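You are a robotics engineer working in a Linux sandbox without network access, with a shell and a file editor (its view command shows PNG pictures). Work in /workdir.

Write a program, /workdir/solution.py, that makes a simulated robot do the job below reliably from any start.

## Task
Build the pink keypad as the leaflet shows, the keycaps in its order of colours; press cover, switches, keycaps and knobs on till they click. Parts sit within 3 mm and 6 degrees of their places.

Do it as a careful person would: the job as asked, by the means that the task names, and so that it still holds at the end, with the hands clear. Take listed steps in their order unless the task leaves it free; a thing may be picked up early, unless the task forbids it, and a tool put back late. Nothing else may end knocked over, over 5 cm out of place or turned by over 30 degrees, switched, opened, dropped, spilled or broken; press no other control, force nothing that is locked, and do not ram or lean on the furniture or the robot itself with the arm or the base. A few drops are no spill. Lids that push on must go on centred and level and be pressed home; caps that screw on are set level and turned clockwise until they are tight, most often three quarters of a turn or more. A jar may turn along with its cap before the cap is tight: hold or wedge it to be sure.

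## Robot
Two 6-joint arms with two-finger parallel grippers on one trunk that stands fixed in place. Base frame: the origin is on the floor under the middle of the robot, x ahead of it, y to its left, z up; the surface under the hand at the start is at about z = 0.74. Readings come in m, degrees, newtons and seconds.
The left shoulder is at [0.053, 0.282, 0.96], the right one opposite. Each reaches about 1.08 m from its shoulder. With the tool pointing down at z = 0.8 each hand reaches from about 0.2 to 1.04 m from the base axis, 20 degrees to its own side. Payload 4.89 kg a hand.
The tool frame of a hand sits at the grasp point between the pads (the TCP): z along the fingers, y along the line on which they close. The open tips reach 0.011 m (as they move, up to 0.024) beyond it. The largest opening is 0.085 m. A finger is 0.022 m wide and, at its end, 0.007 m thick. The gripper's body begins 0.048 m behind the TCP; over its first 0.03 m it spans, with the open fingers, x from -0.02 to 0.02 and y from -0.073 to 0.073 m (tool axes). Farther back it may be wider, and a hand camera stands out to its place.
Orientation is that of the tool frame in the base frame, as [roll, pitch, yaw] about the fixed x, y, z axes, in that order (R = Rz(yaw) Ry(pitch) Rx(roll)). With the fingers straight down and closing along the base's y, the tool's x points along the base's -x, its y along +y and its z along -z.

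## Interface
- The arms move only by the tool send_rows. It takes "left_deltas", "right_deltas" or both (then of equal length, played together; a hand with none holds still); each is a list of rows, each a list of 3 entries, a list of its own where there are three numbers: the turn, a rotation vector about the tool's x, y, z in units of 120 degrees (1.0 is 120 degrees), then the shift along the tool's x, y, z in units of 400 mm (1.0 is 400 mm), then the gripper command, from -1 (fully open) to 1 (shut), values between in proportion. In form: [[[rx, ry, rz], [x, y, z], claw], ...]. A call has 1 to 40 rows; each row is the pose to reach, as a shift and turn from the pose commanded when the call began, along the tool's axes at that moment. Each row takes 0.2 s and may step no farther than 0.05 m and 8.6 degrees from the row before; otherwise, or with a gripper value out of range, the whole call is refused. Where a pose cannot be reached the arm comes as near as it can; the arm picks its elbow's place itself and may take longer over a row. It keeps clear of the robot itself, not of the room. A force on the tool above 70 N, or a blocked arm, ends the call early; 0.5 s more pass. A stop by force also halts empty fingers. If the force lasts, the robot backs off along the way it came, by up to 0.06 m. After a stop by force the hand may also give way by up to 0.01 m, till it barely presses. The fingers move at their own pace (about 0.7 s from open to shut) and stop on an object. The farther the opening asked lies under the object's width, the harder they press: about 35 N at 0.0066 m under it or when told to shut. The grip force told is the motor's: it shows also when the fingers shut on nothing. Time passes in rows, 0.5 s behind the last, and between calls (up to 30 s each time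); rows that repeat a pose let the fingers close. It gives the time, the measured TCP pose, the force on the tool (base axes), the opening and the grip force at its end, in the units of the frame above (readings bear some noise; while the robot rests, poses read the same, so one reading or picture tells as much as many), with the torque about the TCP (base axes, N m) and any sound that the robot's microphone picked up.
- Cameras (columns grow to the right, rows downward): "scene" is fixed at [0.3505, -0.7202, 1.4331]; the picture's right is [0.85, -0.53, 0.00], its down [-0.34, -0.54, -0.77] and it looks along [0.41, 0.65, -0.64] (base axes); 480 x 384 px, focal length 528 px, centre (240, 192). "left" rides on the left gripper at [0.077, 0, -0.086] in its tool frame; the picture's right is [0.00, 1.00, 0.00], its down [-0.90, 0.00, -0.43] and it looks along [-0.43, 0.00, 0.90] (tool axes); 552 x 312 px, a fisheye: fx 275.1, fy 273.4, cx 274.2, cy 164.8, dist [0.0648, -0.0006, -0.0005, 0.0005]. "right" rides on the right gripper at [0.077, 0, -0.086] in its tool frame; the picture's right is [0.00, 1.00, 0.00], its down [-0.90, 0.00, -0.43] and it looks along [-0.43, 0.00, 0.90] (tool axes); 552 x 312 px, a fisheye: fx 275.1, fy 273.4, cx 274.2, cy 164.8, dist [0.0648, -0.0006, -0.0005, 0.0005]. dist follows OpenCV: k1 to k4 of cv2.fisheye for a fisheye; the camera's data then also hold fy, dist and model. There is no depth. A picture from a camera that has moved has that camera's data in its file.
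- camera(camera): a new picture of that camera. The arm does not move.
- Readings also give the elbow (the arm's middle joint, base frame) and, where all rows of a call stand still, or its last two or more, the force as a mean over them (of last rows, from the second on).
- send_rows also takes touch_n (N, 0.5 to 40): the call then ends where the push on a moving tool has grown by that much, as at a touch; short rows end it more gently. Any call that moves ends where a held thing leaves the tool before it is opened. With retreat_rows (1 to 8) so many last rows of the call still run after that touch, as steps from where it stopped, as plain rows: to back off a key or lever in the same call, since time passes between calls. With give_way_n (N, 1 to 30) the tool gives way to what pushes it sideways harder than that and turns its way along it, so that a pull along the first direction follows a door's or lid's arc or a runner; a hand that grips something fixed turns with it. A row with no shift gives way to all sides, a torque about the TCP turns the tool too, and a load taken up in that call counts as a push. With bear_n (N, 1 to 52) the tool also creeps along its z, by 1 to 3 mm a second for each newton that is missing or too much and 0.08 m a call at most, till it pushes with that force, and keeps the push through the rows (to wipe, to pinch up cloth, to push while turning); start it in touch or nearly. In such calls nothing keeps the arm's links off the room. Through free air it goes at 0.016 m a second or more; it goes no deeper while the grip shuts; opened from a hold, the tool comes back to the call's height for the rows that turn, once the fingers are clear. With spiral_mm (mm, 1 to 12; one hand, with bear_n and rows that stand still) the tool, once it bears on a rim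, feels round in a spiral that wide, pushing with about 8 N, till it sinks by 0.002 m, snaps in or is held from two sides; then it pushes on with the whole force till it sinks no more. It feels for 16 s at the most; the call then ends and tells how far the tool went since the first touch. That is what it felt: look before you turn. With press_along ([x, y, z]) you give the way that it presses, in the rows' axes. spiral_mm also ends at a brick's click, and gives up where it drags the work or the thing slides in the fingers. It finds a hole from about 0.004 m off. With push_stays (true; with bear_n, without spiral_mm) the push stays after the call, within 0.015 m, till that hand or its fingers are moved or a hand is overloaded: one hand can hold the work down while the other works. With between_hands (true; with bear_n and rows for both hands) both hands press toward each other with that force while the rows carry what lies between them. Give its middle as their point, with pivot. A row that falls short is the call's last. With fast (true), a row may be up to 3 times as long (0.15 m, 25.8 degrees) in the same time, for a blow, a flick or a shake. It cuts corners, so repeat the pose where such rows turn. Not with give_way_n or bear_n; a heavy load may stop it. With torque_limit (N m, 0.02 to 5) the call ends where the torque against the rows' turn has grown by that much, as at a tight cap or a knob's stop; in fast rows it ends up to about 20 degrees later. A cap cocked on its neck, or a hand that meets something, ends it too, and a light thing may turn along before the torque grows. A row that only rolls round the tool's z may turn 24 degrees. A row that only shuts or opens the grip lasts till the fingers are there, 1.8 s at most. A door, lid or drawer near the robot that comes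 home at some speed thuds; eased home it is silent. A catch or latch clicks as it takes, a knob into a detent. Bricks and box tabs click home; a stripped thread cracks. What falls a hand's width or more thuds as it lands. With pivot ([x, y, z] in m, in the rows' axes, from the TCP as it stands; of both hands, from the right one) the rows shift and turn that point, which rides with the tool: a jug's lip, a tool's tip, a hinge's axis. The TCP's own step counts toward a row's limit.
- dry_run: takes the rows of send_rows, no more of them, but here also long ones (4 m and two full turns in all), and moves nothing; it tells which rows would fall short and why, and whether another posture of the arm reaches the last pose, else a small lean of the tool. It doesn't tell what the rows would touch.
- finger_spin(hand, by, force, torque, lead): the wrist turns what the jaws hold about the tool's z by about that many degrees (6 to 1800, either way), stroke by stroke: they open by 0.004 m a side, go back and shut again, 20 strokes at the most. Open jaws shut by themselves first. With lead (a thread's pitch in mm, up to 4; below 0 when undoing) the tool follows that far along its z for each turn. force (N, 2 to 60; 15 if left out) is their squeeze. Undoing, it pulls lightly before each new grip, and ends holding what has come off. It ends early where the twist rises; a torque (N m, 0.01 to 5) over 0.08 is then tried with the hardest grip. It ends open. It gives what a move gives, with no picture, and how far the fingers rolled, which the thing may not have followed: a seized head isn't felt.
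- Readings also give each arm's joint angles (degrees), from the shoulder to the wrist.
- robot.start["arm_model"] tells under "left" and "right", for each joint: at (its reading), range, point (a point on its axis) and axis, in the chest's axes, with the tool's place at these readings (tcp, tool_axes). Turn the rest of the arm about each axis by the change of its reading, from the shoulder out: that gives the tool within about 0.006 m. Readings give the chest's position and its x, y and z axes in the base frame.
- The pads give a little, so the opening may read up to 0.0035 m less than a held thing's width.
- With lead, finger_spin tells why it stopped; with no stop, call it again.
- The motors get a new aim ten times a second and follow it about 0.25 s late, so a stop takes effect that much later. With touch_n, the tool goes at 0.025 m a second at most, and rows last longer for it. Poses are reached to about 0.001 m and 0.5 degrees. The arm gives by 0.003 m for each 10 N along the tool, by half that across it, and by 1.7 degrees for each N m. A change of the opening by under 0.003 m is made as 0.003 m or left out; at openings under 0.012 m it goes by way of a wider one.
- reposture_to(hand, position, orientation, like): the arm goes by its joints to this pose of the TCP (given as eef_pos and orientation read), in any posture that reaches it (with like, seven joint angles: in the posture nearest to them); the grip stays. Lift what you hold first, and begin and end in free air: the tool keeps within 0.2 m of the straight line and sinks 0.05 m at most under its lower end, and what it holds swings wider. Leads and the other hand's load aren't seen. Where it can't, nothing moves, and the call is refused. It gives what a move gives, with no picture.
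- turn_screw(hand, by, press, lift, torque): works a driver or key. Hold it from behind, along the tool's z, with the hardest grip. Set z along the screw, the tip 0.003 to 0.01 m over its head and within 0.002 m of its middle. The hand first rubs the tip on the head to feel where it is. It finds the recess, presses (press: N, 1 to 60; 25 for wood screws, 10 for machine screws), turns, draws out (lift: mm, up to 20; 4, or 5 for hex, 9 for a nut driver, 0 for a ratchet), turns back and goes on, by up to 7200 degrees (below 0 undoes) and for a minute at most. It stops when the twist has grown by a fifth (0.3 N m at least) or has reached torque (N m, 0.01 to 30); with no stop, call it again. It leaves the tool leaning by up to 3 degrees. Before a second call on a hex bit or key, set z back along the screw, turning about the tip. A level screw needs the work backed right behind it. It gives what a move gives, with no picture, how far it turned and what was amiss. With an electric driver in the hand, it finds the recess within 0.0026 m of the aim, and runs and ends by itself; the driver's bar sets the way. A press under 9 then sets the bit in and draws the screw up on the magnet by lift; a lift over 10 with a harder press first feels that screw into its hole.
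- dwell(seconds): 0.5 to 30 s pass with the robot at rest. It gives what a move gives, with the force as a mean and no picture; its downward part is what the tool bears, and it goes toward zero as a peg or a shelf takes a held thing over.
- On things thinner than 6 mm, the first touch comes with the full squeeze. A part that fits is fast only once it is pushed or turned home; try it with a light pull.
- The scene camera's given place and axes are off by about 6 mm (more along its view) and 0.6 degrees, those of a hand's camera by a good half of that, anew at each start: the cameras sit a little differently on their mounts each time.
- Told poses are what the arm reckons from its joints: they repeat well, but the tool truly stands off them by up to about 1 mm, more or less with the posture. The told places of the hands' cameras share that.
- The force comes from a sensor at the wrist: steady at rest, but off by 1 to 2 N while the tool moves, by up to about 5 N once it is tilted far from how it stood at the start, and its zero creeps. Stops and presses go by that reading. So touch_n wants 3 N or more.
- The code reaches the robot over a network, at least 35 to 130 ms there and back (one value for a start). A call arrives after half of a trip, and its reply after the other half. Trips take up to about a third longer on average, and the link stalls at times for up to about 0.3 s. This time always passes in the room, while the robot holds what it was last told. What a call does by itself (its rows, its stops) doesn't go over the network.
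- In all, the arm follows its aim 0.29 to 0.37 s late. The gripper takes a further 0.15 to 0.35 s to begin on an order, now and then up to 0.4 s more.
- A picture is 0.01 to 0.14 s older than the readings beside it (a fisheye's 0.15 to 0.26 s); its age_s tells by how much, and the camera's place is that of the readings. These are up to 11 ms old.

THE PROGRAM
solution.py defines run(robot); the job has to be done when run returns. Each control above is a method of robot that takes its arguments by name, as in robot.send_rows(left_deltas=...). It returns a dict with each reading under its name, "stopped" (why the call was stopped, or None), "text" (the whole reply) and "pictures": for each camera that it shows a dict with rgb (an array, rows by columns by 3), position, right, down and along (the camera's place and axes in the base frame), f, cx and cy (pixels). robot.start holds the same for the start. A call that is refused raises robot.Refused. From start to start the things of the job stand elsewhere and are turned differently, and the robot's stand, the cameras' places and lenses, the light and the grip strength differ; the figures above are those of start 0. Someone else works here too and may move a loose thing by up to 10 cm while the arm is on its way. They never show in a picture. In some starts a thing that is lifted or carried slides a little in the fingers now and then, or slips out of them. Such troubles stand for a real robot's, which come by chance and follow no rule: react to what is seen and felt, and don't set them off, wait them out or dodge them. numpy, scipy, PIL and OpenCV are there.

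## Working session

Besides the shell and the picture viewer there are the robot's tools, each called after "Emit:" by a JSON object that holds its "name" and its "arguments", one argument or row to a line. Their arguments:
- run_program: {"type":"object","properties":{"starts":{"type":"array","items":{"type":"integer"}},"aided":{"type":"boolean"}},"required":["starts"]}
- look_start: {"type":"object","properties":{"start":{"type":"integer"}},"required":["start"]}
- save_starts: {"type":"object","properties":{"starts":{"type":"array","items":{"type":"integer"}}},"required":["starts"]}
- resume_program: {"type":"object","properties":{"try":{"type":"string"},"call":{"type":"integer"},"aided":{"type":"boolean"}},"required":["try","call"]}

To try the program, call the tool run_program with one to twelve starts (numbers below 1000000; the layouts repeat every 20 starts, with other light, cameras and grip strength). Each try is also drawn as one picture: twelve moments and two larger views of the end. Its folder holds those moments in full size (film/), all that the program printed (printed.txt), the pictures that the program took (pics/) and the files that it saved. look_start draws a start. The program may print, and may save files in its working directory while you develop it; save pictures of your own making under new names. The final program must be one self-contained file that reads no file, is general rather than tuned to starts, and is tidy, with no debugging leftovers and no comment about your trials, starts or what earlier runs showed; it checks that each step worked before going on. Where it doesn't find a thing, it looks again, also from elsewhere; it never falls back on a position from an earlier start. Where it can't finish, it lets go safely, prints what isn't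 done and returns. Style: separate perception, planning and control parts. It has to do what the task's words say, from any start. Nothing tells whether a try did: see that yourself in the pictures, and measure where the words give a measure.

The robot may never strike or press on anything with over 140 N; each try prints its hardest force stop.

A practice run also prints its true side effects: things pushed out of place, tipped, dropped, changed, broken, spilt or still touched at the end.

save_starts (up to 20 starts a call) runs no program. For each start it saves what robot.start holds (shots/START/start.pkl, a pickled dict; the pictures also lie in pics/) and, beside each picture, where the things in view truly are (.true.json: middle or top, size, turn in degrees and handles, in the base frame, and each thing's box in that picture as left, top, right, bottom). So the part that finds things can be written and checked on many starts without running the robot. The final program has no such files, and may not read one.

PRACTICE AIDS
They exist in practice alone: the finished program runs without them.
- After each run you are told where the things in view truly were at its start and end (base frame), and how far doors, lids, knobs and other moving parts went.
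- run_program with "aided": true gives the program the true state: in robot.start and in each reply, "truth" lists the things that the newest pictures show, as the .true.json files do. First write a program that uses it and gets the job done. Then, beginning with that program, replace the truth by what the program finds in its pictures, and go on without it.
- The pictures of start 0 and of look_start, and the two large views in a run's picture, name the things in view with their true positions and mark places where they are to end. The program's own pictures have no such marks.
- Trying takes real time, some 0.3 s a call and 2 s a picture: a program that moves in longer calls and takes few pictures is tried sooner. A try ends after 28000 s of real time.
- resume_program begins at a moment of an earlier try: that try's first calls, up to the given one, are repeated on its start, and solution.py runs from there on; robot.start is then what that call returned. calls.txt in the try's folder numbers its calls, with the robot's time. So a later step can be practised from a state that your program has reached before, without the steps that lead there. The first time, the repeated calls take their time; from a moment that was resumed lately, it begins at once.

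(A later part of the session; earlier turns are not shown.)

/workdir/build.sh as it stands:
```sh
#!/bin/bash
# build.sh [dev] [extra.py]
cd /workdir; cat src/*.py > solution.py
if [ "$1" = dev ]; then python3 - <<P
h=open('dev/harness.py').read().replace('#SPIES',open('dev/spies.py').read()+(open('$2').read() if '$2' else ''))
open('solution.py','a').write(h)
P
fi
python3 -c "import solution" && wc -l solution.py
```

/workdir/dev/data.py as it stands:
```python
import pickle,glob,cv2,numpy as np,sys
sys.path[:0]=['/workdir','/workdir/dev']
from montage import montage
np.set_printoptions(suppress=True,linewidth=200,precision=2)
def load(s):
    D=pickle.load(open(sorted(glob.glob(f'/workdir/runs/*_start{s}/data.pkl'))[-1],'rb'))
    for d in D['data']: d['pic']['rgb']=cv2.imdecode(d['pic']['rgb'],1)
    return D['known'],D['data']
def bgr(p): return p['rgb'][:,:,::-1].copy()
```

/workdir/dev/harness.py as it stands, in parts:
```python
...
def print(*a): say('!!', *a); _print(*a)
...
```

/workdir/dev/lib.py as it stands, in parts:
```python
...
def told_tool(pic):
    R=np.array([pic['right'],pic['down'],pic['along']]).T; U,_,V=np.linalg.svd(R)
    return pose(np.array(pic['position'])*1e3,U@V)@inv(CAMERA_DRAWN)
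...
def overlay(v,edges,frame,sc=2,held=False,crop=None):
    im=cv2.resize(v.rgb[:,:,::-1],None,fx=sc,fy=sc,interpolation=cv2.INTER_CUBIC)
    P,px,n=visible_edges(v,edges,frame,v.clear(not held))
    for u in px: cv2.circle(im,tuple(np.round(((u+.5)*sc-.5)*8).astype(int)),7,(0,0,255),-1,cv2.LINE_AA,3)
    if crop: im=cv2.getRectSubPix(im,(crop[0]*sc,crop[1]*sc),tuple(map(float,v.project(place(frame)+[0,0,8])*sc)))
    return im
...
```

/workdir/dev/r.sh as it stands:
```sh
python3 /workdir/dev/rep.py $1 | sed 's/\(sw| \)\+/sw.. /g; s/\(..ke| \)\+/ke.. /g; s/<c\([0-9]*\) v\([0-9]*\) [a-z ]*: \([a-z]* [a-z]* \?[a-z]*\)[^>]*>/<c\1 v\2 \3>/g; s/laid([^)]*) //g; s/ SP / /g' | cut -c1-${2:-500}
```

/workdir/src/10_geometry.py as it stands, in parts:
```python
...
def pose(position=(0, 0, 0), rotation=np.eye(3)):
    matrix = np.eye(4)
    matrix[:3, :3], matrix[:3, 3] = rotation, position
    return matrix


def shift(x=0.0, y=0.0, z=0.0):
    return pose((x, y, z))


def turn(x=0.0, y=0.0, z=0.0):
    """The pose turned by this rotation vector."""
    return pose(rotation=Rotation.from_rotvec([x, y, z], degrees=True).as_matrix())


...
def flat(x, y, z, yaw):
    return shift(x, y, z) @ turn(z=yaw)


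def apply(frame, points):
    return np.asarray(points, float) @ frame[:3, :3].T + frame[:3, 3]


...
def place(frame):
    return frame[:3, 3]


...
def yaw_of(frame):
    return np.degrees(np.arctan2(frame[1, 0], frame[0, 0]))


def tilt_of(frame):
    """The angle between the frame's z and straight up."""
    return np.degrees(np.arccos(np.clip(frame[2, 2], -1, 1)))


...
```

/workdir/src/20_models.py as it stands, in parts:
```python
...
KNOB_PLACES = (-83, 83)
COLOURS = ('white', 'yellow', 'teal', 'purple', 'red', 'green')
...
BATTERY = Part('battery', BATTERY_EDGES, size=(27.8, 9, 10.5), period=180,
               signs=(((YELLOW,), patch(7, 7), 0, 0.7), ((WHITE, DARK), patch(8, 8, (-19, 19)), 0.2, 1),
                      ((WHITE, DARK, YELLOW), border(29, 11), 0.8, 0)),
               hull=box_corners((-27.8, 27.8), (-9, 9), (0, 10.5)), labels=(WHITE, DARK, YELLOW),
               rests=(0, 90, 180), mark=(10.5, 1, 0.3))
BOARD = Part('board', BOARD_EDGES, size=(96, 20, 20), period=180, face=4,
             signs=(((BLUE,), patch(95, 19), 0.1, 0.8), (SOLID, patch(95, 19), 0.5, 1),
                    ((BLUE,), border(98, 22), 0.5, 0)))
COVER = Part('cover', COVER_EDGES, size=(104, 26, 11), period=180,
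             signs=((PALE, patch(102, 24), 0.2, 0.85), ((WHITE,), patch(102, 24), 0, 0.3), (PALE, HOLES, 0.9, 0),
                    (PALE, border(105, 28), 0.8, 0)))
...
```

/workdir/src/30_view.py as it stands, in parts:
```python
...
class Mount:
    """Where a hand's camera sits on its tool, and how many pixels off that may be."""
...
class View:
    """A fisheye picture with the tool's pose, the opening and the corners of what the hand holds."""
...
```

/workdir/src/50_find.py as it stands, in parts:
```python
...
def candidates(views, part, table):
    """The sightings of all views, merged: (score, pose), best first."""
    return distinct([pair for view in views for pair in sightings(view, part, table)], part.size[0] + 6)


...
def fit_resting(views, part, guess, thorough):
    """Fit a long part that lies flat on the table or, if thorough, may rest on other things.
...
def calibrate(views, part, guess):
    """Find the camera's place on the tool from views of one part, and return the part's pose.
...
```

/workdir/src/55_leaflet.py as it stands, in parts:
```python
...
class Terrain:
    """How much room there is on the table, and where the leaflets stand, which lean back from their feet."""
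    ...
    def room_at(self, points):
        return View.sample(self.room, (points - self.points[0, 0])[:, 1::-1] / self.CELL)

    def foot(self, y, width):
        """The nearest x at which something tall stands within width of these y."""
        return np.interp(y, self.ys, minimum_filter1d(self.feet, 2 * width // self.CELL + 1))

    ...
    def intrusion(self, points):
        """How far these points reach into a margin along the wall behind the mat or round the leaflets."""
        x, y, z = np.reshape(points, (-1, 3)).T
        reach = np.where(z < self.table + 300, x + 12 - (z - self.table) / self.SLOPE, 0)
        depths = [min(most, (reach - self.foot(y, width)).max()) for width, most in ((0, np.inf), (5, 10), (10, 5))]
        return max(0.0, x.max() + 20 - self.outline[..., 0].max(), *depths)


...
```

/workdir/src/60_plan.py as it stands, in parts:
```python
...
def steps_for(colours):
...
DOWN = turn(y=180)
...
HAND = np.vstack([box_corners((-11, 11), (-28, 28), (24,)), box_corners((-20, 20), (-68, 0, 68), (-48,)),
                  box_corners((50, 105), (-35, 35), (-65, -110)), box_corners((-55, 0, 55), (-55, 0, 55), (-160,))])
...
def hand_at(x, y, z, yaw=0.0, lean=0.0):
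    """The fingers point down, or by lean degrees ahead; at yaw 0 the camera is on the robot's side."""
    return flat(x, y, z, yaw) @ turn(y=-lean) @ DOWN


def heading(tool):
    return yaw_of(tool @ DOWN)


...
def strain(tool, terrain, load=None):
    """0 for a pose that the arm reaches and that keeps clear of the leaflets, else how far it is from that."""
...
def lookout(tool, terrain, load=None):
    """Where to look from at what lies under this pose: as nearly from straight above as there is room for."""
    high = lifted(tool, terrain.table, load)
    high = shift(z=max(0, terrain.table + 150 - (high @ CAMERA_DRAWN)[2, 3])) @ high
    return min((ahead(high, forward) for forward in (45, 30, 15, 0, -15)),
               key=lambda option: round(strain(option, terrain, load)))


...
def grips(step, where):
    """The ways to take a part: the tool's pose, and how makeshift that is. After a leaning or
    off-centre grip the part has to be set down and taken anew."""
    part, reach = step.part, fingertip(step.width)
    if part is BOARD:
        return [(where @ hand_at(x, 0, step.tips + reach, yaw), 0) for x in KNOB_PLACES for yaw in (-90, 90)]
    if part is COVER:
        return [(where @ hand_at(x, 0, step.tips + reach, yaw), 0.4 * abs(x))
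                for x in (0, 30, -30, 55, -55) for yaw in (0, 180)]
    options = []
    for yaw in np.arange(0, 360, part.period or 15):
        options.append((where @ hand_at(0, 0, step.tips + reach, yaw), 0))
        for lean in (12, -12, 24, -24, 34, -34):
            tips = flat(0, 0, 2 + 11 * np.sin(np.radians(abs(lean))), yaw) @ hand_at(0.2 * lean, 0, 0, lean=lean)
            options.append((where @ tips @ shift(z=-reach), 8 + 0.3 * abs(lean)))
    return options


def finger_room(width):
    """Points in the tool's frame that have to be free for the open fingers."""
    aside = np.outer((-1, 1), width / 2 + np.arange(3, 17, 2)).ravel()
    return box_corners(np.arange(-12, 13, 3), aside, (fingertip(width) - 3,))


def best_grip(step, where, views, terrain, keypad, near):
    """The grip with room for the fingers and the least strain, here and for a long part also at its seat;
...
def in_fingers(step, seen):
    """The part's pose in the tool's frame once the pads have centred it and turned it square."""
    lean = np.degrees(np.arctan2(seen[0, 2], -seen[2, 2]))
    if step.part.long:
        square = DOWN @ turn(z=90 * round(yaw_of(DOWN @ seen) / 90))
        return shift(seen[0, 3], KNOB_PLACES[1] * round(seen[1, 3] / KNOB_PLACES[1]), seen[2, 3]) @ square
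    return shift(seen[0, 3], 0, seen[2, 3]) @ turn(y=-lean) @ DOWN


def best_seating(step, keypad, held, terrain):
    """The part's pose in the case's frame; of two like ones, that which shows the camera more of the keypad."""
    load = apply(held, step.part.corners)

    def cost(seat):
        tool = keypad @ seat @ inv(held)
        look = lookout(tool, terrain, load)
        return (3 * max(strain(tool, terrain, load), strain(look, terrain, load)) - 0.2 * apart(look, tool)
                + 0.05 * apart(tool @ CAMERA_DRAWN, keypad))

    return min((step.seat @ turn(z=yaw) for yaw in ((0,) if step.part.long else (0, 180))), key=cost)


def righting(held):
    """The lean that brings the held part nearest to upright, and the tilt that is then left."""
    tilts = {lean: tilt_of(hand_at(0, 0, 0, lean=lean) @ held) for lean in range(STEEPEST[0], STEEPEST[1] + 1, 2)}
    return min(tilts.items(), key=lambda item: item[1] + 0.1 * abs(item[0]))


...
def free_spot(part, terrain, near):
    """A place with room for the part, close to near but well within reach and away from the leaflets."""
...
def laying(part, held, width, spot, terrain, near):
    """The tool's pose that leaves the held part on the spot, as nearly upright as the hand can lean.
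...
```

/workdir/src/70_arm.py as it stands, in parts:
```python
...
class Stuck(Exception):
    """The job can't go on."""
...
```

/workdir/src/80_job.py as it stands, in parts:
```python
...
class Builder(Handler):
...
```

View /workdir/viz/b.png

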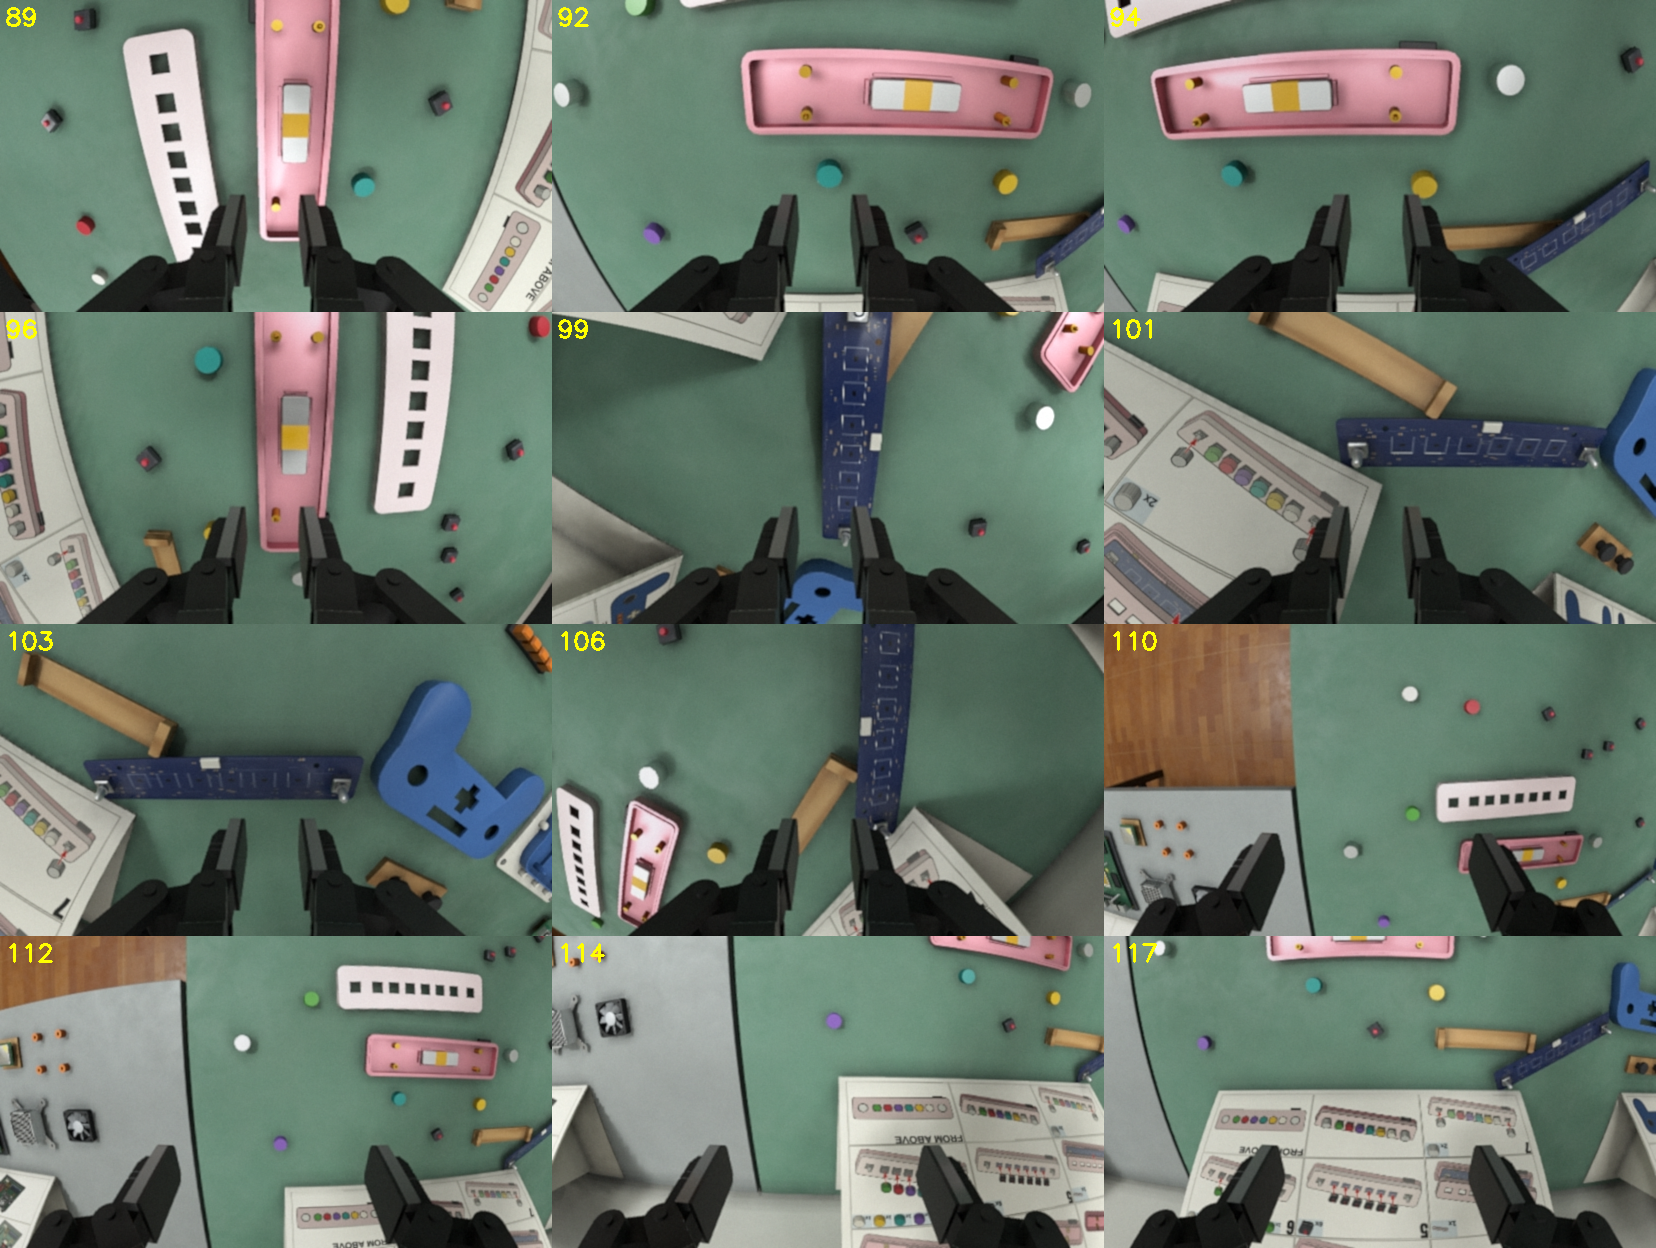

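```bash
cd /workdir && cat > dev/off.py <<'P'
from lib import *
import json,os
def views_of(d,mount,opening=85):
    out={}
    for f in sorted(glob.glob(f'/workdir/runs/{d}/pics/*_right.png')):
        n=int(os.path.basename(f)[:3])
        if n==0: continue
        pic=json.load(open(f[:-3]+'json')); pic['rgb']=cv2.imread(f)[:,:,::-1].copy()
        out[n]=View(pic,told_tool(pic),opening,mount)
    return out
P
cat > dev/w1.py <<'P'
from off import *
np.set_printoptions(precision=1,suppress=True)
m=Mount(); V=views_of('041_start134',m); N=sorted(V)
for n in N: print(n,place(V[n].tool).round(),round(heading(V[n].tool)),end=' | ')
sv=[V[n] for n in N[:9]]
w=candidates(sv,COVER,740)[0][1]
print(calibrate([V[n] for n in N[9:17]],COVER,w) is not None)
pickle.dump(m.camera,open('/tmp/m134.pkl','wb'))
P
cd dev && python3 w1.py
```

```text
3 [ 501. -360.  985.] 0 | 6 [ 661. -360.  985.] 0 | 8 [ 781. -360.  985.] 0 | 10 [ 761. -120.  985.] 0 | 13 [ 641. -121.  984.] 0 | 15 [ 481. -120.  985.] 0 | 17 [481. 120. 984.] 0 | 20 [641. 120. 985.] 0 | 22 [721.  99. 985.] 0 | 25 [ 509. -150.  836.] 80 | 27 [ 516. -114.  850.] 80 | 30 [ 459. -146.  841.] 0 | 32 [ 497. -146.  854.] 0 | 34 [ 518. -147.  816.] 0 | 37 [ 542. -147.  830.] 0 | 39 [ 516. -177.  849.] -80 | 42 [ 510. -141.  836.] -80 | 46 [614. -86. 849.] 90 | 49 [ 645. -161.  829.] 0 | 51 [646. -51. 829.] 0 | 54 [ 585. -126.  849.] -90 | 56 [ 725. -197.  855.] 0 | 60 [ 646. -284.  817.] 33 | 63 [ 609. -309.  792.] 33 | 71 [ 662. -106.  821.] -90 | 73 [ 539. -105.  821.] -90 | 78 [ 600. -106.  785.] -90 | 89 [ 585. -126.  850.] -90 | 92 [ 645. -161.  831.] 0 | 94 [645. -51. 831.] 0 | 96 [615. -86. 850.] 90 | 99 [717. 151. 850.] 120 | 101 [781. 101. 831.] 30 | 103 [713. 188. 830.] 30 | 106 [711. 101. 851.] -60 | 110 [ 465. -324.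  986.] 0 | 112 [ 626. -325.  986.] 0 | 114 [ 745. -325.  985.] 0 | 117 [725. -85. 985.] 0 | 119 [606. -85. 985.] 0 | 121 [446. -85. 985.] 0 | 123 [446. 155. 985.] 0 | 126 [606. 154. 986.] 0 | 128 [686. 134. 986.] 0 | 131 [732. 179. 851.] 120 | 134 [782. 121. 831.] 30 | 136 [701. 202. 831.] 30 | 138 [726. 129. 850.] -60 | 141 [652. 219. 831.] -25 | 143 [613. 275. 851.] -115 | 147 [ 466. -395.  985.] 0 | 149 [ 626. -395.  985.] 0 | 151 [ 746. -396.  985.] 0 | 153 [ 726. -155.  985.] 0 | 155 [ 606. -156.  985.] 0 | 158 [ 446. -155.  984.] 0 | 160 [446.  85. 985.] 0 | 162 [605.  84. 985.] 0 | 164 [686.  65. 986.] 0 | 168 [732. 180. 850.] 120 | 170 [782. 123. 831.] 30 | 172 [701. 204. 830.] 30 | 174 [726. 132. 850.] -60 | 177 [704. 200. 830.] 25 | 179 [676. 225. 850.] -65 | 182 [765.  96. 818.] 30 | 185 [766.  95. 791.] 29 | 187 [766.  96. 819.] 29 | 190 [767.  99. 791.] 29 | 193 [ 502. -362.  982.] 0 | 195 [ 661. -360.  985.] 0 | 197 [ 781. -360.  985.] 0 | 200 [ 762. -120.  985.] 0 | 202 [ 641. -120.  985.] 0 | 204 [ 481. -120.  985.] 0 | 206 [482. 121. 985.] 0 | 208 [641. 120. 986.] 0 | 210 [720. 100. 986.] 0 | 214 [734. 179. 850.] 120 | 216 [785. 122. 830.] 30 | 218 [703. 201. 831.] 30 | 220 [728. 129. 850.] -60 | True
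```

```bash
cd /workdir/dev && cat > w2.py <<'P'
from off import *
np.set_printoptions(precision=1,suppress=True)
m=Mount(pickle.load(open('/tmp/m134.pkl','rb')),2); V=views_of('041_start134',m); N=sorted(V)
for n in (99,101,103,106,182,185,187,190): V[n].opening=25
keypad=flat(600,-106,740,-90)
st=steps_for(COLOURS)[1]
ims=[]
for sv,ov in (((110,128),(131,138)),((147,164),(168,174)),((193,210),(214,220))):
    sv=[V[n] for n in N if sv[0]<=n<=sv[1]]; ov=[V[n] for n in N if ov[0]<=n<=ov[1]]
    T=Terrain(sv,740); c=candidates(sv,BOARD,740); print([(round(s,2),place(w),yaw_of(w)) for s,w in c])
    f=fit_resting(ov,BOARD,c[0][1],True); print('fit',round(f.quality,2),place(f.pose),yaw_of(f.pose),tilt_of(f.pose),Rotation.from_matrix(f.pose[:3,:3]).as_euler('ZYX',degrees=True))
    for tool,_ in grips(st,f.pose): print('  ',place(tool),round(heading(tool)),round(strain(tool,T),1),round(T.intrusion(apply(tool,HAND)),1),round(strain(lookout(tool,T),T),1),round(strain(keypad@st.seat@inv(f.pose)@tool,T),1))
    print(T.foot(np.arange(0,300,20),0))
    ims+= [overlay(v,BOARD.edges,f.pose,1) for v in ov[:3]]
ims+=[V[n].rgb[:,:,::-1] for n in (182,185,190)]
cv2.imwrite('../viz/b.png',np.vstack([np.hstack(ims[i:i+3]) for i in range(0,12,3)]))
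P
python3 w2.py
```

```text
[(0.76, array([728., 154., 740.]), np.float64(119.99999999999999)), (0.41, array([864., 402., 740.]), np.float64(50.00000000000001)), (0.35, array([634., 292., 740.]), np.float64(65.0)), (0.24, array([786.,  68., 740.]), np.float64(125.00000000000001))]
fit 0.84 [728.9 152.9 747. ] 120.30237767690349 22.014284462943568 [120.3  -0.1  22. ]
   [779.2  86.1 771. ] 30 109.3 50.8 63.7 0
   [779.2  86.1 771. ] -150 120.7 50.8 57.9 0
   [695.4 229.4 771.2] 30 84.9 0.0 73.2 4.9
   [695.4 229.4 771.2] -150 93.7 0.0 54.8 0
[ 795.  795.  795.  795.  795.  795.  995.  995.  995. 1000. 1000. 1000. 1000. 1000. 1000.]
[(0.65, array([728., 152., 740.]), np.float64(119.99999999999999)), (0.42, array([848., 396., 740.]), np.float64(55.0)), (0.27, array([680., 250., 740.]), np.float64(115.0))]
fit 0.85 [728.8 153.  747.2] 120.301932434855 21.743473517022874 [120.3   0.1  21.7]
   [779.   86.2 771.4] 30 106.9 49.5 61.5 0
   [779.   86.2 771.4] -150 118.5 49.5 56.5 0
   [695.3 229.5 771.2] 30 84.0 0.0 72.3 4.9
   [695.3 229.5 771.2] -150 92.7 0.0 53.7 0
[ 795.  795.  795.  795.  795.  795.  895.  995.  995.  995. 1000. 1000.  995.  995.  995.]
[(0.8, array([730., 154., 740.]), np.float64(119.99999999999999)), (0.38, array([846., 394., 740.]), np.float64(59.99999999999999)), (0.24, array([786.,  68., 740.]), np.float64(125.00000000000001)), (0.24, array([678., 242., 740.]), np.float64(119.99999999999999))]
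fit 0.84 [729.5 153.5 747.4] 119.88611497360512 21.22378803853989 [119.9   0.1  21.2]
   [779.   86.3 771.7] 30 103.4 48.0 58.1 0
   [779.   86.3 771.7] -150 115.3 48.0 54.7 0
   [696.3 230.2 771.5] 30 83.1 0.0 71.5 4.9
   [696.3 230.2 771.5] -150 91.4 0.0 52.5 0
[ 795.  795.  795.  795.  795.  795.  995.  995. 1000. 1000. 1000. 1000.  995.  995.  995.]
```

View /workdir/viz/b.png

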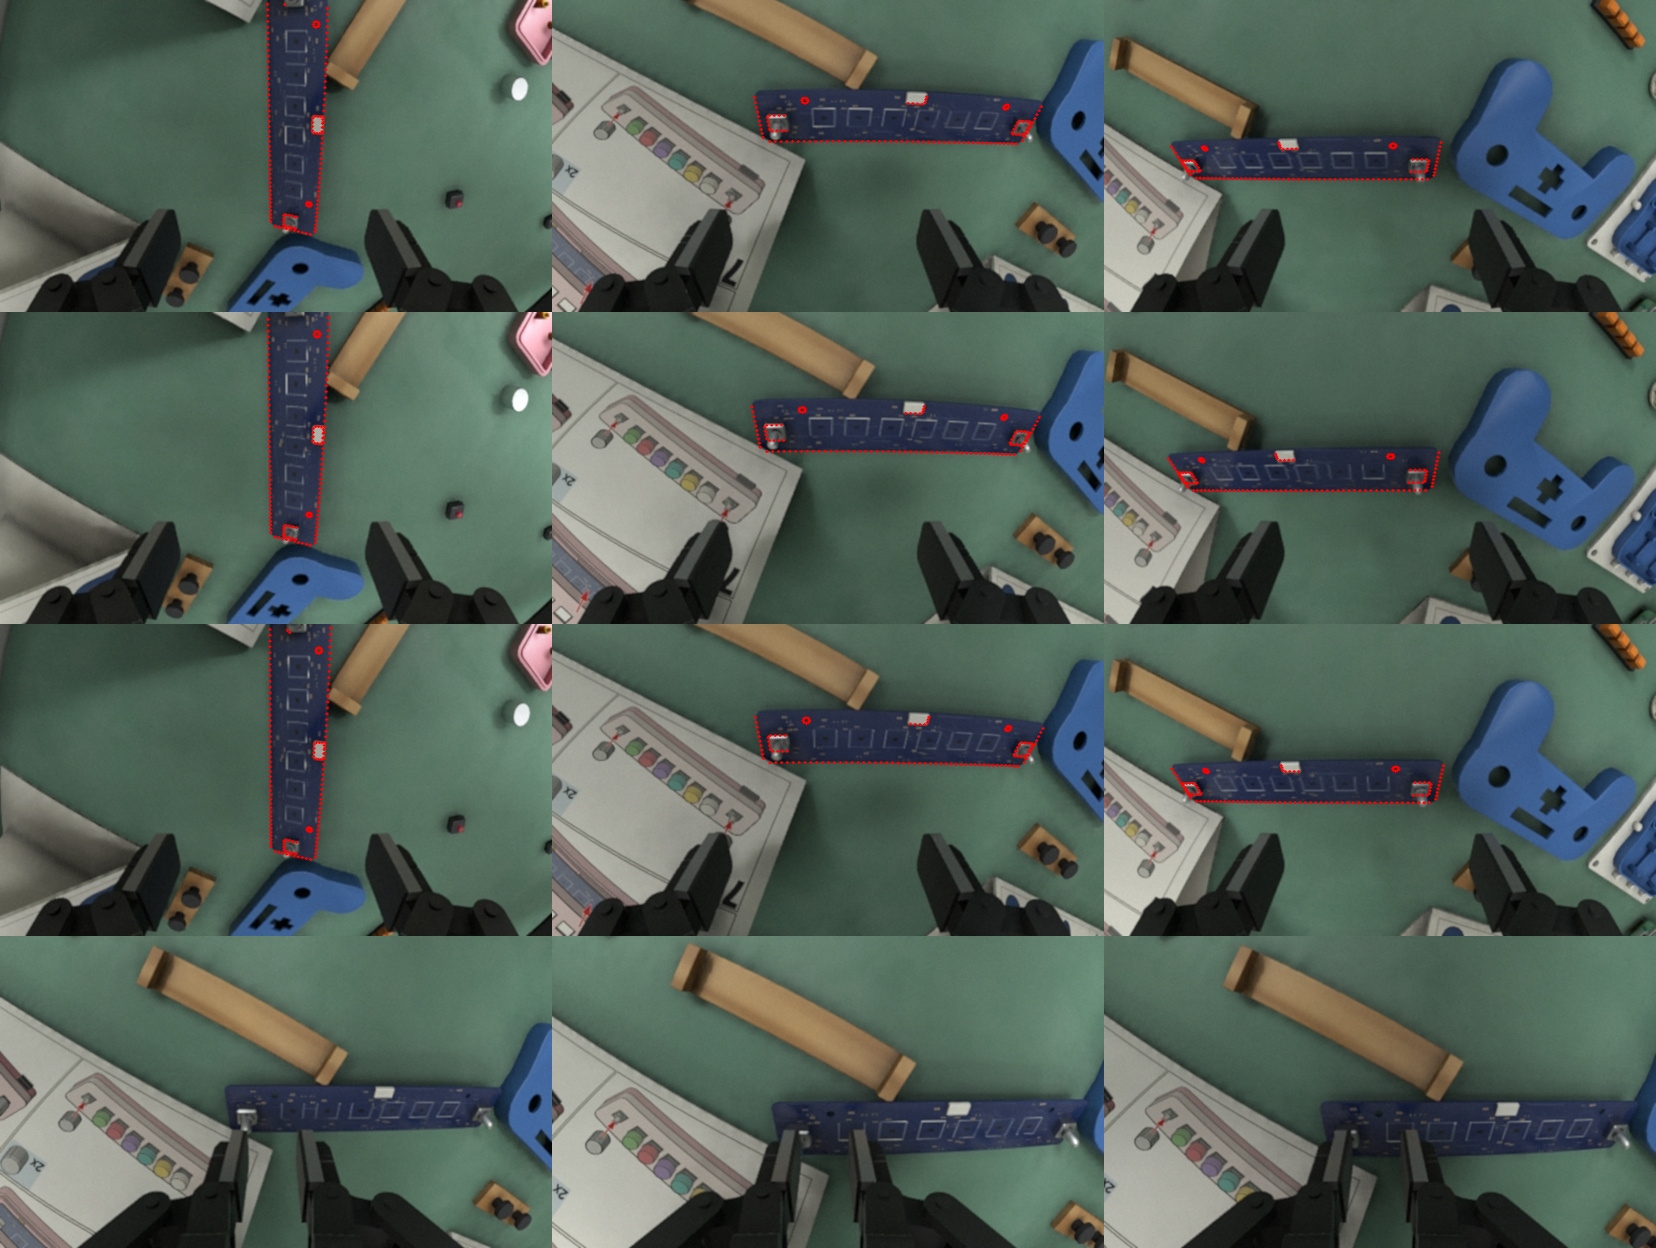

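```bash
cd /workdir && cat dev/ed.py && python3 - <<'P'
p='src/60_plan.py'
s=open(p).read()
a=s.index("    if part is BOARD:\n        return [(where @ hand_at(x, 0, step.tips")
b=s.index("def finger_room")
s=s[:a]+'''    if part is COVER:
        return [(where @ hand_at(x, 0, step.tips + reach, yaw), 0.4 * abs(x))
                for x in (0, 30, -30, 55, -55) for yaw in (0, 180)]
    if part is BOARD:
        holds, bother = [where @ flat(x, 0, 0, yaw) for x in KNOB_PLACES for yaw in (-90, 90)], 25
    else:
        holds, bother = [where @ turn(z=yaw) for yaw in np.arange(0, 360, part.period or 15)], 8
    options = []
    for hold in holds:
        options.append((hold @ hand_at(0, 0, step.tips + reach), 0))
        for lean in (12, -12, 24, -24, 34, -34):
            tips = hand_at(0.2 * lean, 0, 2 + 11 * np.sin(np.radians(abs(lean))), lean=lean)
            options.append((hold @ tips @ shift(z=-reach), bother + 0.3 * abs(lean)))
    return options


'''+s[b:]
old=s[s.index("    if step.part.long:\n        square = DOWN"):s.index("def best_seating")]
new='''    along = KNOB_PLACES[1] * round(seen[1, 3] / KNOB_PLACES[1]) * step.part.long
    yaw = 90 * round(yaw_of(DOWN @ seen) / 90) * step.part.long
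    return shift(seen[0, 3], along, seen[2, 3]) @ turn(y=-lean) @ DOWN @ turn(z=yaw)


'''
s=s.replace(old,new)
open(p,'w').write(s)
P
sed -n '/^def grips/,/^def best_seating/p' src/60_plan.py; cd dev; cat > w3.py <<'P'
from off import *
np.set_printoptions(precision=1,suppress=True)
m=Mount(pickle.load(open('/tmp/m134.pkl','rb')),2); V=views_of('041_start134',m); N=sorted(V)
keypad=flat(600,-106,740,-90)
st=steps_for(COLOURS)[1]
sv=[V[n] for n in N if 110<=n<=128]; T=Terrain(sv,740)
w=pose((728.9,152.9,747),Rotation.from_euler('ZYX',[120.3,-.1,22],degrees=True).as_matrix())
for tool,mk in grips(st,w):
    if strain(tool,T)<30: print('  ',place(tool),round(heading(tool)),round(180-tilt_of(tool)),mk,round(strain(tool,T),1),round(strain(lookout(tool,T),T),1),round(strain(keypad@st.seat@inv(w)@tool,T),1))
tool,mk=best_grip(st,w,sv,T,keypad,hand_at(600,0,900)); print(place(tool),heading(tool),mk)
h=in_fingers(st,inv(tool)@w); print(rel(h,inv(tool)@w),righting(h))
sp=free_spot(BOARD,T,place(tool)); t=laying(BOARD,h,12,sp,T,tool); print(sp,T.room_at(sp[None]),place(t),heading(t),tilt_of(t@h),strain(t,T),place(t@h))
P
python3 w3.py
```

```text
def sub(name,*pairs):
    import glob
    p=glob.glob(f'/workdir/src/{name}*')[0] if name[0].isdigit() else name
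    s=open(p).read()
    for a,b in zip(pairs[::2],pairs[1::2]):
        assert s.count(a)==1,(name,s.count(a),a)
        s=s.replace(a,b)
    open(p,'w').write(s)
def between(name,a,b,new):
    import glob
    p=glob.glob(f'/workdir/src/{name}*')[0]; s=open(p).read()
    i=s.index(a); j=s.index(b,i) if b else len(s)
    open(p,'w').write(s[:i]+new+s[j:])
def grips(step, where):
    """The ways to take a part: the tool's pose, and how makeshift that is. After a leaning or
    off-centre grip the part has to be set down and taken anew."""
    part, reach = step.part, fingertip(step.width)
    if part is COVER:
        return [(where @ hand_at(x, 0, step.tips + reach, yaw), 0.4 * abs(x))
                for x in (0, 30, -30, 55, -55) for yaw in (0, 180)]
    if part is BOARD:
        holds, bother = [where @ flat(x, 0, 0, yaw) for x in KNOB_PLACES for yaw in (-90, 90)], 25
    else:
        holds, bother = [where @ turn(z=yaw) for yaw in np.arange(0, 360, part.period or 15)], 8
    options = []
    for hold in holds:
        options.append((hold @ hand_at(0, 0, step.tips + reach), 0))
        for lean in (12, -12, 24, -24, 34, -34):
            tips = hand_at(0.2 * lean, 0, 2 + 11 * np.sin(np.radians(abs(lean))), lean=lean)
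            options.append((hold @ tips @ shift(z=-reach), bother + 0.3 * abs(lean)))
    return options


def finger_room(width):
    """Points in the tool's frame that have to be free for the open fingers."""
    aside = np.outer((-1, 1), width / 2 + np.arange(3, 17, 2)).ravel()
    return box_corners(np.arange(-12, 13, 3), aside, (fingertip(width) - 3,))


def best_grip(step, where, views, terrain, keypad, near):
    """The grip with room for the fingers and the least strain, here and for a long part also at its seat;
    of equals, the one turned most like near."""
    fingers = finger_room(step.width)
    camera = box_corners((70, 85, 100), (-25, 0, 25), (-70,))

    def cost(option):
        tool, makeshift = option
        look = lookout(tool, terrain)
        crowded = 0.0 if step.part is BOARD else taken(views, apply(tool, fingers)).mean()
        if apply(tool, camera)[:, 2].min() < terrain.table + 55:
            crowded += 0.2 * taken(views, apply(tool, camera)).mean()
        poses = [tool, look] + [keypad @ step.seat @ inv(where) @ tool] * step.part.long
        return (150 * crowded + 3 * max(strain(each, terrain) for each in poses) - 0.05 * apart(look, tool)
                + makeshift + 0.01 * abs(wrap(heading(tool) - heading(near)))
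                - 0.2 * tool[2, 3] * (step.part is BOARD))

    return min(grips(step, where), key=cost)


def in_fingers(step, seen):
    """The part's pose in the tool's frame once the pads have centred it and turned it square."""
    lean = np.degrees(np.arctan2(seen[0, 2], -seen[2, 2]))
    along = KNOB_PLACES[1] * round(seen[1, 3] / KNOB_PLACES[1]) * step.part.long
    yaw = 90 * round(yaw_of(DOWN @ seen) / 90) * step.part.long
    return shift(seen[0, 3], along, seen[2, 3]) @ turn(y=-lean) @ DOWN @ turn(z=yaw)


def best_seating(step, keypad, held, terrain):
   [777.7  85.3 773.8] 30 10 28.6 28.7 0 0
   [776.   84.2 775.2] 30 2 32.2 12.3 0 0
   [774.5  83.4 775.5] 30 12 35.2 13.0 0 0
   [692.3 227.6 775.5] 30 2 32.2 0 0 6.5
   [690.8 226.7 775.8] 30 12 35.2 0 0 6.9
   [692.3 227.6 775.5] -150 2 32.2 8.0 7.7 0
   [690.8 226.7 775.8] -150 12 35.2 7.6 7.2 0
[692.3 227.6 775.5] 30.296507924828067 32.2
[ 0. -0.  0.  0. -0. -0.] (24, np.float64(0.0))
[500.  80. 740.] [78.] [494.5 163.  768.6] 0.29650792482807525 0.0 0 [500.  80. 740.]
```

```bash
cd /workdir && ./build.sh dev && cat dev/harness.py | head -70; cat dev/x7.py
```

```text
2020 solution.py


# ======== practice harness ========
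import pickle, sys, time, traceback
np.set_printoptions(suppress=True, linewidth=200, precision=2)
LOG = dict(views=[], events=[]); B = [None]; T0 = time.time(); LAST_TRUTH = [[]]
def _t(): return B[0].arm.reply['time'] if B[0] else 0
OUT = open('trace.txt', 'w'); _print = print
def say(*a): _print(f'[{_t():.0f} c{NCALL[0]} v{len(LOG["views"])-1}]', *a, file=OUT, flush=True)
def print(*a): say('!!', *a); _print(*a)
NCALL = [0]
def _look(self):
    r = self.listen(self.robot.camera(camera=self.side)); NCALL[0] += 1
    picture = r['pictures'][self.side]; LAST_TRUTH[0] = r.get('truth') or []
    f = sys._getframe(1); names = []
    while f and f.f_code.co_name != 'run': names.append(f.f_code.co_name); f = f.f_back
    b = B[0]
    LOG['views'].append(dict(pic={**picture, 'rgb': cv2.imencode('.png', picture['rgb'])[1]}, tool=self.tool, opening=self.opening, load=self.load,
        tag='/'.join(n for n in names if n in ('survey','calibrate','find_keypad','read_leaflet','approach','grasp','line_up','install','look_from','inspect','check_laid','catches','set_down','examine','examine_keypad','pick_fallen')),
        done=len(b.done), keypad=b.keypad, held=b.held, truth=r.get('truth'), time=_t()))
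    return View(picture, self.tool, self.opening, self.mount, self.load)
Arm.look = _look
_send = Arm.send
def _send2(self, poses, **o):
    NCALL[0] += 1
    try: _send(self, poses, **o)
    finally:
        extra = [l[:110] for l in self.reply['text'].split('\n') if not l.startswith(('left', 'right', 'chest', 'time')) and 'by as much as was asked' not in l and 'stops so far' not in l]
        err = place(inv(poses[-1]) @ self.tool)
        LOG['events'].append((_t(), sys._getframe(1).f_code.co_name, sys._getframe(2).f_code.co_name, err, self.tool, self.opening, self.reply[self.side + '_ft_force'], o))
        if norm(err) > 8 and not o: say('TEXT', place(self.tool), heading(self.tool), tilt_of(self.tool), self.reply['text'][:300].replace('\n', ' '), self.reply[self.side + '_joint angles'])
        if o or extra or norm(err) > 3: say('   send', o, 'z %.1f' % self.tool[2, 3], 'err', err, 'F', self.reply[self.side + '_ft_force'], 'w %.1f' % self.opening, 'stop' if self.reply['stopped'] else '', *extra)
Arm.send = _send2
def rel(a, b):
    d = inv(a) @ b; return np.r_[place(d), rotation_vector(d)]
def spy(name, show, owner=None):
    f = getattr(owner, name) if owner else globals()[name]
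    def g(*a, **k):
        r = f(*a, **k)
        try: text = show(r, *a, **k)
        except Exception as e: text = 'spy error %r' % e
        if text is not None: say(name, text)
        return r
    setattr(owner, name, g) if owner else globals().__setitem__(name, g)
def true_near(p, name=''):
    T = [t for t in LAST_TRUTH[0] if name.split()[-1] in t['name']]
    if not T: return ''
    t = min(T, key=lambda t: norm(np.array(t['centre'][:2]) * 1e3 - p[:2, 3]))
    return f"true d{np.array(t['centre'][:2]) * 1e3 - p[:2, 3]} foot {t['foot_top_z'][0]} tilt {t['tilt']}"
_init = Builder.__init__
def _init2(self, robot): _init(self, robot); B[0] = self
Builder.__init__ = _init2
#SPIES
_run = run
def run(robot):
    try: _run(robot)
    except Exception: print(traceback.format_exc())
    finally:
        LOG['camera'] = B[0].arm.mount.camera; LOG['table'] = B[0].table
        pickle.dump(LOG, open('log.pkl', 'wb')); print('END done', len(B[0].done), 'real %.0f' % (time.time() - T0))
_line_up = Builder.line_up
def _line_up2(self, step):
    seat = _line_up(self, step)
    if step.part is COVER and not hasattr(self, 'once'):
        self.once = True
        rng = np.random.default_rng(int(abs(self.arm.robot.start['pictures']['right']['rgb'].astype(int).sum())))
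        a = rng.uniform(0, 6.28); d = flat(.8 * np.cos(a), .8 * np.sin(a), 0, rng.uniform(-.3, .3)); say('!! INJECT', rel(np.eye(4), d)[[0, 1, 5]].round(1).tolist().__repr__().replace(' ', ''))
        self.keypad = self.keypad @ d
        self.arm.settle(shift(z=10) @ self.keypad @ seat @ inv(self.held))
    return seat
Builder.line_up = _line_up2
_co = Builder.carry_out
def _co2(self, step):
    if len(self.done) > 3: raise Stuck('enough')
    _co(self, step)
Builder.carry_out = _co2
```

Emit:
{"name": "run_program", "arguments": {
  "starts": [134],
  "aided": true
}}

```text
start 134: the program ran to its end; ended at 929 s after 572 calls; force stops 0; side effects: none; picture: runs/042_start134/film.png
truly, at the start (base frame, m): keypad case middle [0.597, -0.106, 0.75], turned -90.0 degrees; keypad battery middle [0.608, -0.309, 0.745], turned 33.0 degrees; keypad board middle [0.71, 0.128, 0.762], turned 119.0 degrees; keypad cover middle [0.512, -0.144, 0.746], turned 93.0 degrees; key switch middle [0.448, -0.022, 0.748], turned -4.0 degrees; white keycap middle [0.381, -0.286, 0.745], turned 139.0 degrees; key switch middle [0.396, -0.098, 0.748], turned 125.0 degrees; yellow keycap middle [0.666, -0.018, 0.745], turned -54.0 degrees; key switch middle [0.393, 0.09, 0.748], turned 47.0 degrees; teal keycap middle [0.657, -0.158, 0.745], turned 76.0 degrees; key switch middle [0.712, -0.088, 0.748], turned -55.0 degrees; purple keycap middle [0.719, -0.317, 0.745], turned 67.0 degrees; key switch middle [0.434, 0.02, 0.748], turned 90.0 degrees; red keycap middle [0.394, -0.208, 0.745], turned -32.0 degrees; key switch middle [0.563, 0.139, 0.748], turned -51.0 degrees; green keycap middle [0.533, -0.28, 0.745], turned 146.0 degrees
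truly, at the end (base frame, m): keypad case middle [0.599, -0.108, 0.75], turned -91.0 degrees; keypad battery middle [0.602, -0.109, 0.75], turned 89.0 degrees; keypad board middle [0.602, -0.109, 0.766], turned -91.0 degrees; keypad cover middle [0.601, -0.108, 0.758], turned -91.0 degrees; key switch middle [0.602, -0.053, 0.766], turned 179.0 degrees; white keycap middle [0.602, -0.053, 0.775], turned -51.0 degrees; key switch middle [0.601, -0.163, 0.766], turned 89.0 degrees; yellow keycap middle [0.602, -0.075, 0.775], turned -54.0 degrees; key switch middle [0.601, -0.119, 0.766], turned -91.0 degrees; teal keycap middle [0.602, -0.097, 0.775], turned 76.0 degrees; key switch middle [0.601, -0.141, 0.766], turned -91.0 degrees; purple keycap middle [0.601, -0.119, 0.775], turned 155.0 degrees; key switch middle [0.602, -0.097, 0.766], turned 89.0 degrees; red keycap middle [0.601, -0.141, 0.775], turned -33.0 degrees; key switch middle [0.602, -0.075, 0.766], turned -91.0 degrees; green keycap middle [0.601, -0.163, 0.775], turned 146.0 degrees
yellow keycap: it slipped out of the fingers
purple keycap: it slipped out of the fingers
END done 17 real 465
```

```bash
cd /workdir && dev/r.sh 042 400; grep -n "best_grip\|fit_resting\|put_aside\|set_down\|board" runs/042_start134/trace.txt | head -30
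```

```text
042_start134 ba| rest(board 0.84 752 8) rest(board 0.86 752 7) bo| T F 
  DROP(c150) <c150 v47 it slipped out> S n6 [T.73 t0/e0 t0 v60] co| sw.. sw.. none(v98) ke.. 
  DROP(c427) <c427 v112 it slipped out> S n1 [T.66 t0/e0 t0 v125] ke.. kn| kn| <c572 v149 END done 17 real 465>
6:[78 c48 v22] best_grip yaw 33 makeshift 0 strain 0
20:[127 c78 v30] fit_resting board q 0.84 z 752 tilt 8 False
21:[141 c86 v34] fit_resting board q 0.86 z 752 tilt 7 True
23:[147 c88 v35] close_estimate board [709.34 126.57 752.04] yaw 119.3 tilt 7.5 moved 0.4 true d[0.66 1.43] foot 0.74 tilt 8
24:[147 c88 v35] best_grip yaw 29 makeshift 0 strain 0
37:[197 c118 v42] install === board 0 done
39:[201 c120 v43] best_grip yaw 90 makeshift 0 strain 0
43:[209 c126 v44] fit_resting cover q 0.97 z 740 tilt 0 False
61:[332 c196 v68] fit_resting cover q 0.95 z 740 tilt 0 False
64:[339 c198 v69] best_grip yaw 93 makeshift 0.0 strain 0
84:[401 c226 v74] best_grip yaw -93 makeshift 0 strain 0
99:[433 c246 v78] best_grip yaw 128 makeshift 0 strain 0
114:[466 c268 v82] best_grip yaw 90 makeshift 0 strain 0
130:[494 c288 v86] best_grip yaw 51 makeshift 0 strain 0
145:[529 c311 v90] best_grip yaw -55 makeshift 0 strain 0
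160:[556 c330 v94] best_grip yaw -55 makeshift 0 strain 0
176:[591 c353 v99] best_grip yaw -90 makeshift 0 strain 0
191:[628 c376 v103] best_grip yaw 90 makeshift 0 strain 0
206:[659 c398 v107] best_grip yaw 90 makeshift 0 strain 0
221:[691 c420 v111] best_grip yaw 90 makeshift 0 strain 0
232:[746 c456 v126] best_grip yaw 120 makeshift 0 strain 0
247:[778 c476 v130] best_grip yaw -90 makeshift 0 strain 0
262:[811 c498 v134] best_grip yaw -90 makeshift 0 strain 0
277:[840 c518 v138] best_grip yaw -90 makeshift 0 strain 0
292:[878 c541 v142] best_grip yaw 90 makeshift 0 strain 0
```

```bash
cd /workdir && cat > dev/x8.py <<'P'
_co = Builder.carry_out
def _co2(self, step):
    if step.part is BATTERY: self.done.append(step); return
    if len(self.done) > 2: raise Stuck('enough')
    _co(self, step)
Builder.carry_out = _co2
P
./build.sh dev dev/x8.py
```

```text
2026 solution.py
```

Emit:
{"name": "resume_program", "arguments": {
  "try": "041_start134",
  "call": 87,
  "aided": true
}}

```text
start 134: the program ran to its end; ended at 1600 s after 687 calls; force stops 0; side effects: none; picture: runs/043_start134/film.png
truly, at the start (base frame, m): keypad case middle [0.597, -0.106, 0.75], turned -90.0 degrees; keypad battery middle [0.608, -0.309, 0.745], turned 33.0 degrees; keypad board middle [0.71, 0.128, 0.762], turned 119.0 degrees; keypad cover middle [0.512, -0.144, 0.746], turned 93.0 degrees; key switch middle [0.448, -0.022, 0.748], turned -4.0 degrees; white keycap middle [0.381, -0.286, 0.745], turned 139.0 degrees; key switch middle [0.396, -0.098, 0.748], turned 125.0 degrees; yellow keycap middle [0.666, -0.018, 0.745], turned -54.0 degrees; key switch middle [0.393, 0.09, 0.748], turned 47.0 degrees; teal keycap middle [0.657, -0.158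, 0.745], turned 76.0 degrees; key switch middle [0.712, -0.088, 0.748], turned -55.0 degrees; purple keycap middle [0.719, -0.317, 0.745], turned 67.0 degrees; key switch middle [0.434, 0.02, 0.748], turned 90.0 degrees; red keycap middle [0.394, -0.208, 0.745], turned -32.0 degrees; key switch middle [0.563, 0.139, 0.748], turned -51.0 degrees; green keycap middle [0.533, -0.28, 0.745], turned 146.0 degrees
truly, at the end (base frame, m): keypad case middle [0.597, -0.106, 0.75], turned -90.0 degrees; keypad battery middle [0.6, -0.106, 0.75], turned -90.0 degrees; keypad board middle [0.721, 0.16, 0.752], turned 127.0 degrees; keypad cover middle [0.512, -0.144, 0.746], turned 93.0 degrees; key switch middle [0.448, -0.022, 0.748], turned -4.0 degrees; white keycap middle [0.381, -0.286, 0.745], turned 139.0 degrees; key switch middle [0.396, -0.098, 0.748], turned 125.0 degrees; yellow keycap middle [0.666, -0.018, 0.745], turned -54.0 degrees; key switch middle [0.393, 0.09, 0.748], turned 47.0 degrees; teal keycap middle [0.657, -0.158, 0.745], turned 76.0 degrees; key switch middle [0.712, -0.088, 0.748], turned -55.0 degrees; purple keycap middle [0.719, -0.317, 0.745], turned 67.0 degrees; key switch middle [0.434, 0.02, 0.748], turned 90.0 degrees; red keycap middle [0.394, -0.208, 0.745], turned -32.0 degrees; key switch middle [0.563, 0.139, 0.748], turned -51.0 degrees; green keycap middle [0.533, -0.28, 0.745], turned 146.0 degrees
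board: it slipped out of the fingers
board: the fingers met something
board: the fingers met something
board: the fingers met something
board: the fingers met something
board: the fingers met something
board: the fingers met something
board: the fingers met something
board: the fingers met something
board: the fingers met something
board: the fingers met something
board: the fingers met something
board: the fingers met something
board: the fingers met something
board: the fingers met something
board: the fingers met something
Stopped because the board would not go in. Not done: board, cover, switch, switch, switch, switch, switch, switch, white keycap, yellow keycap, teal keycap, purple keycap, red keycap, green keycap, knob, knob.
END done 1 real 1019
```

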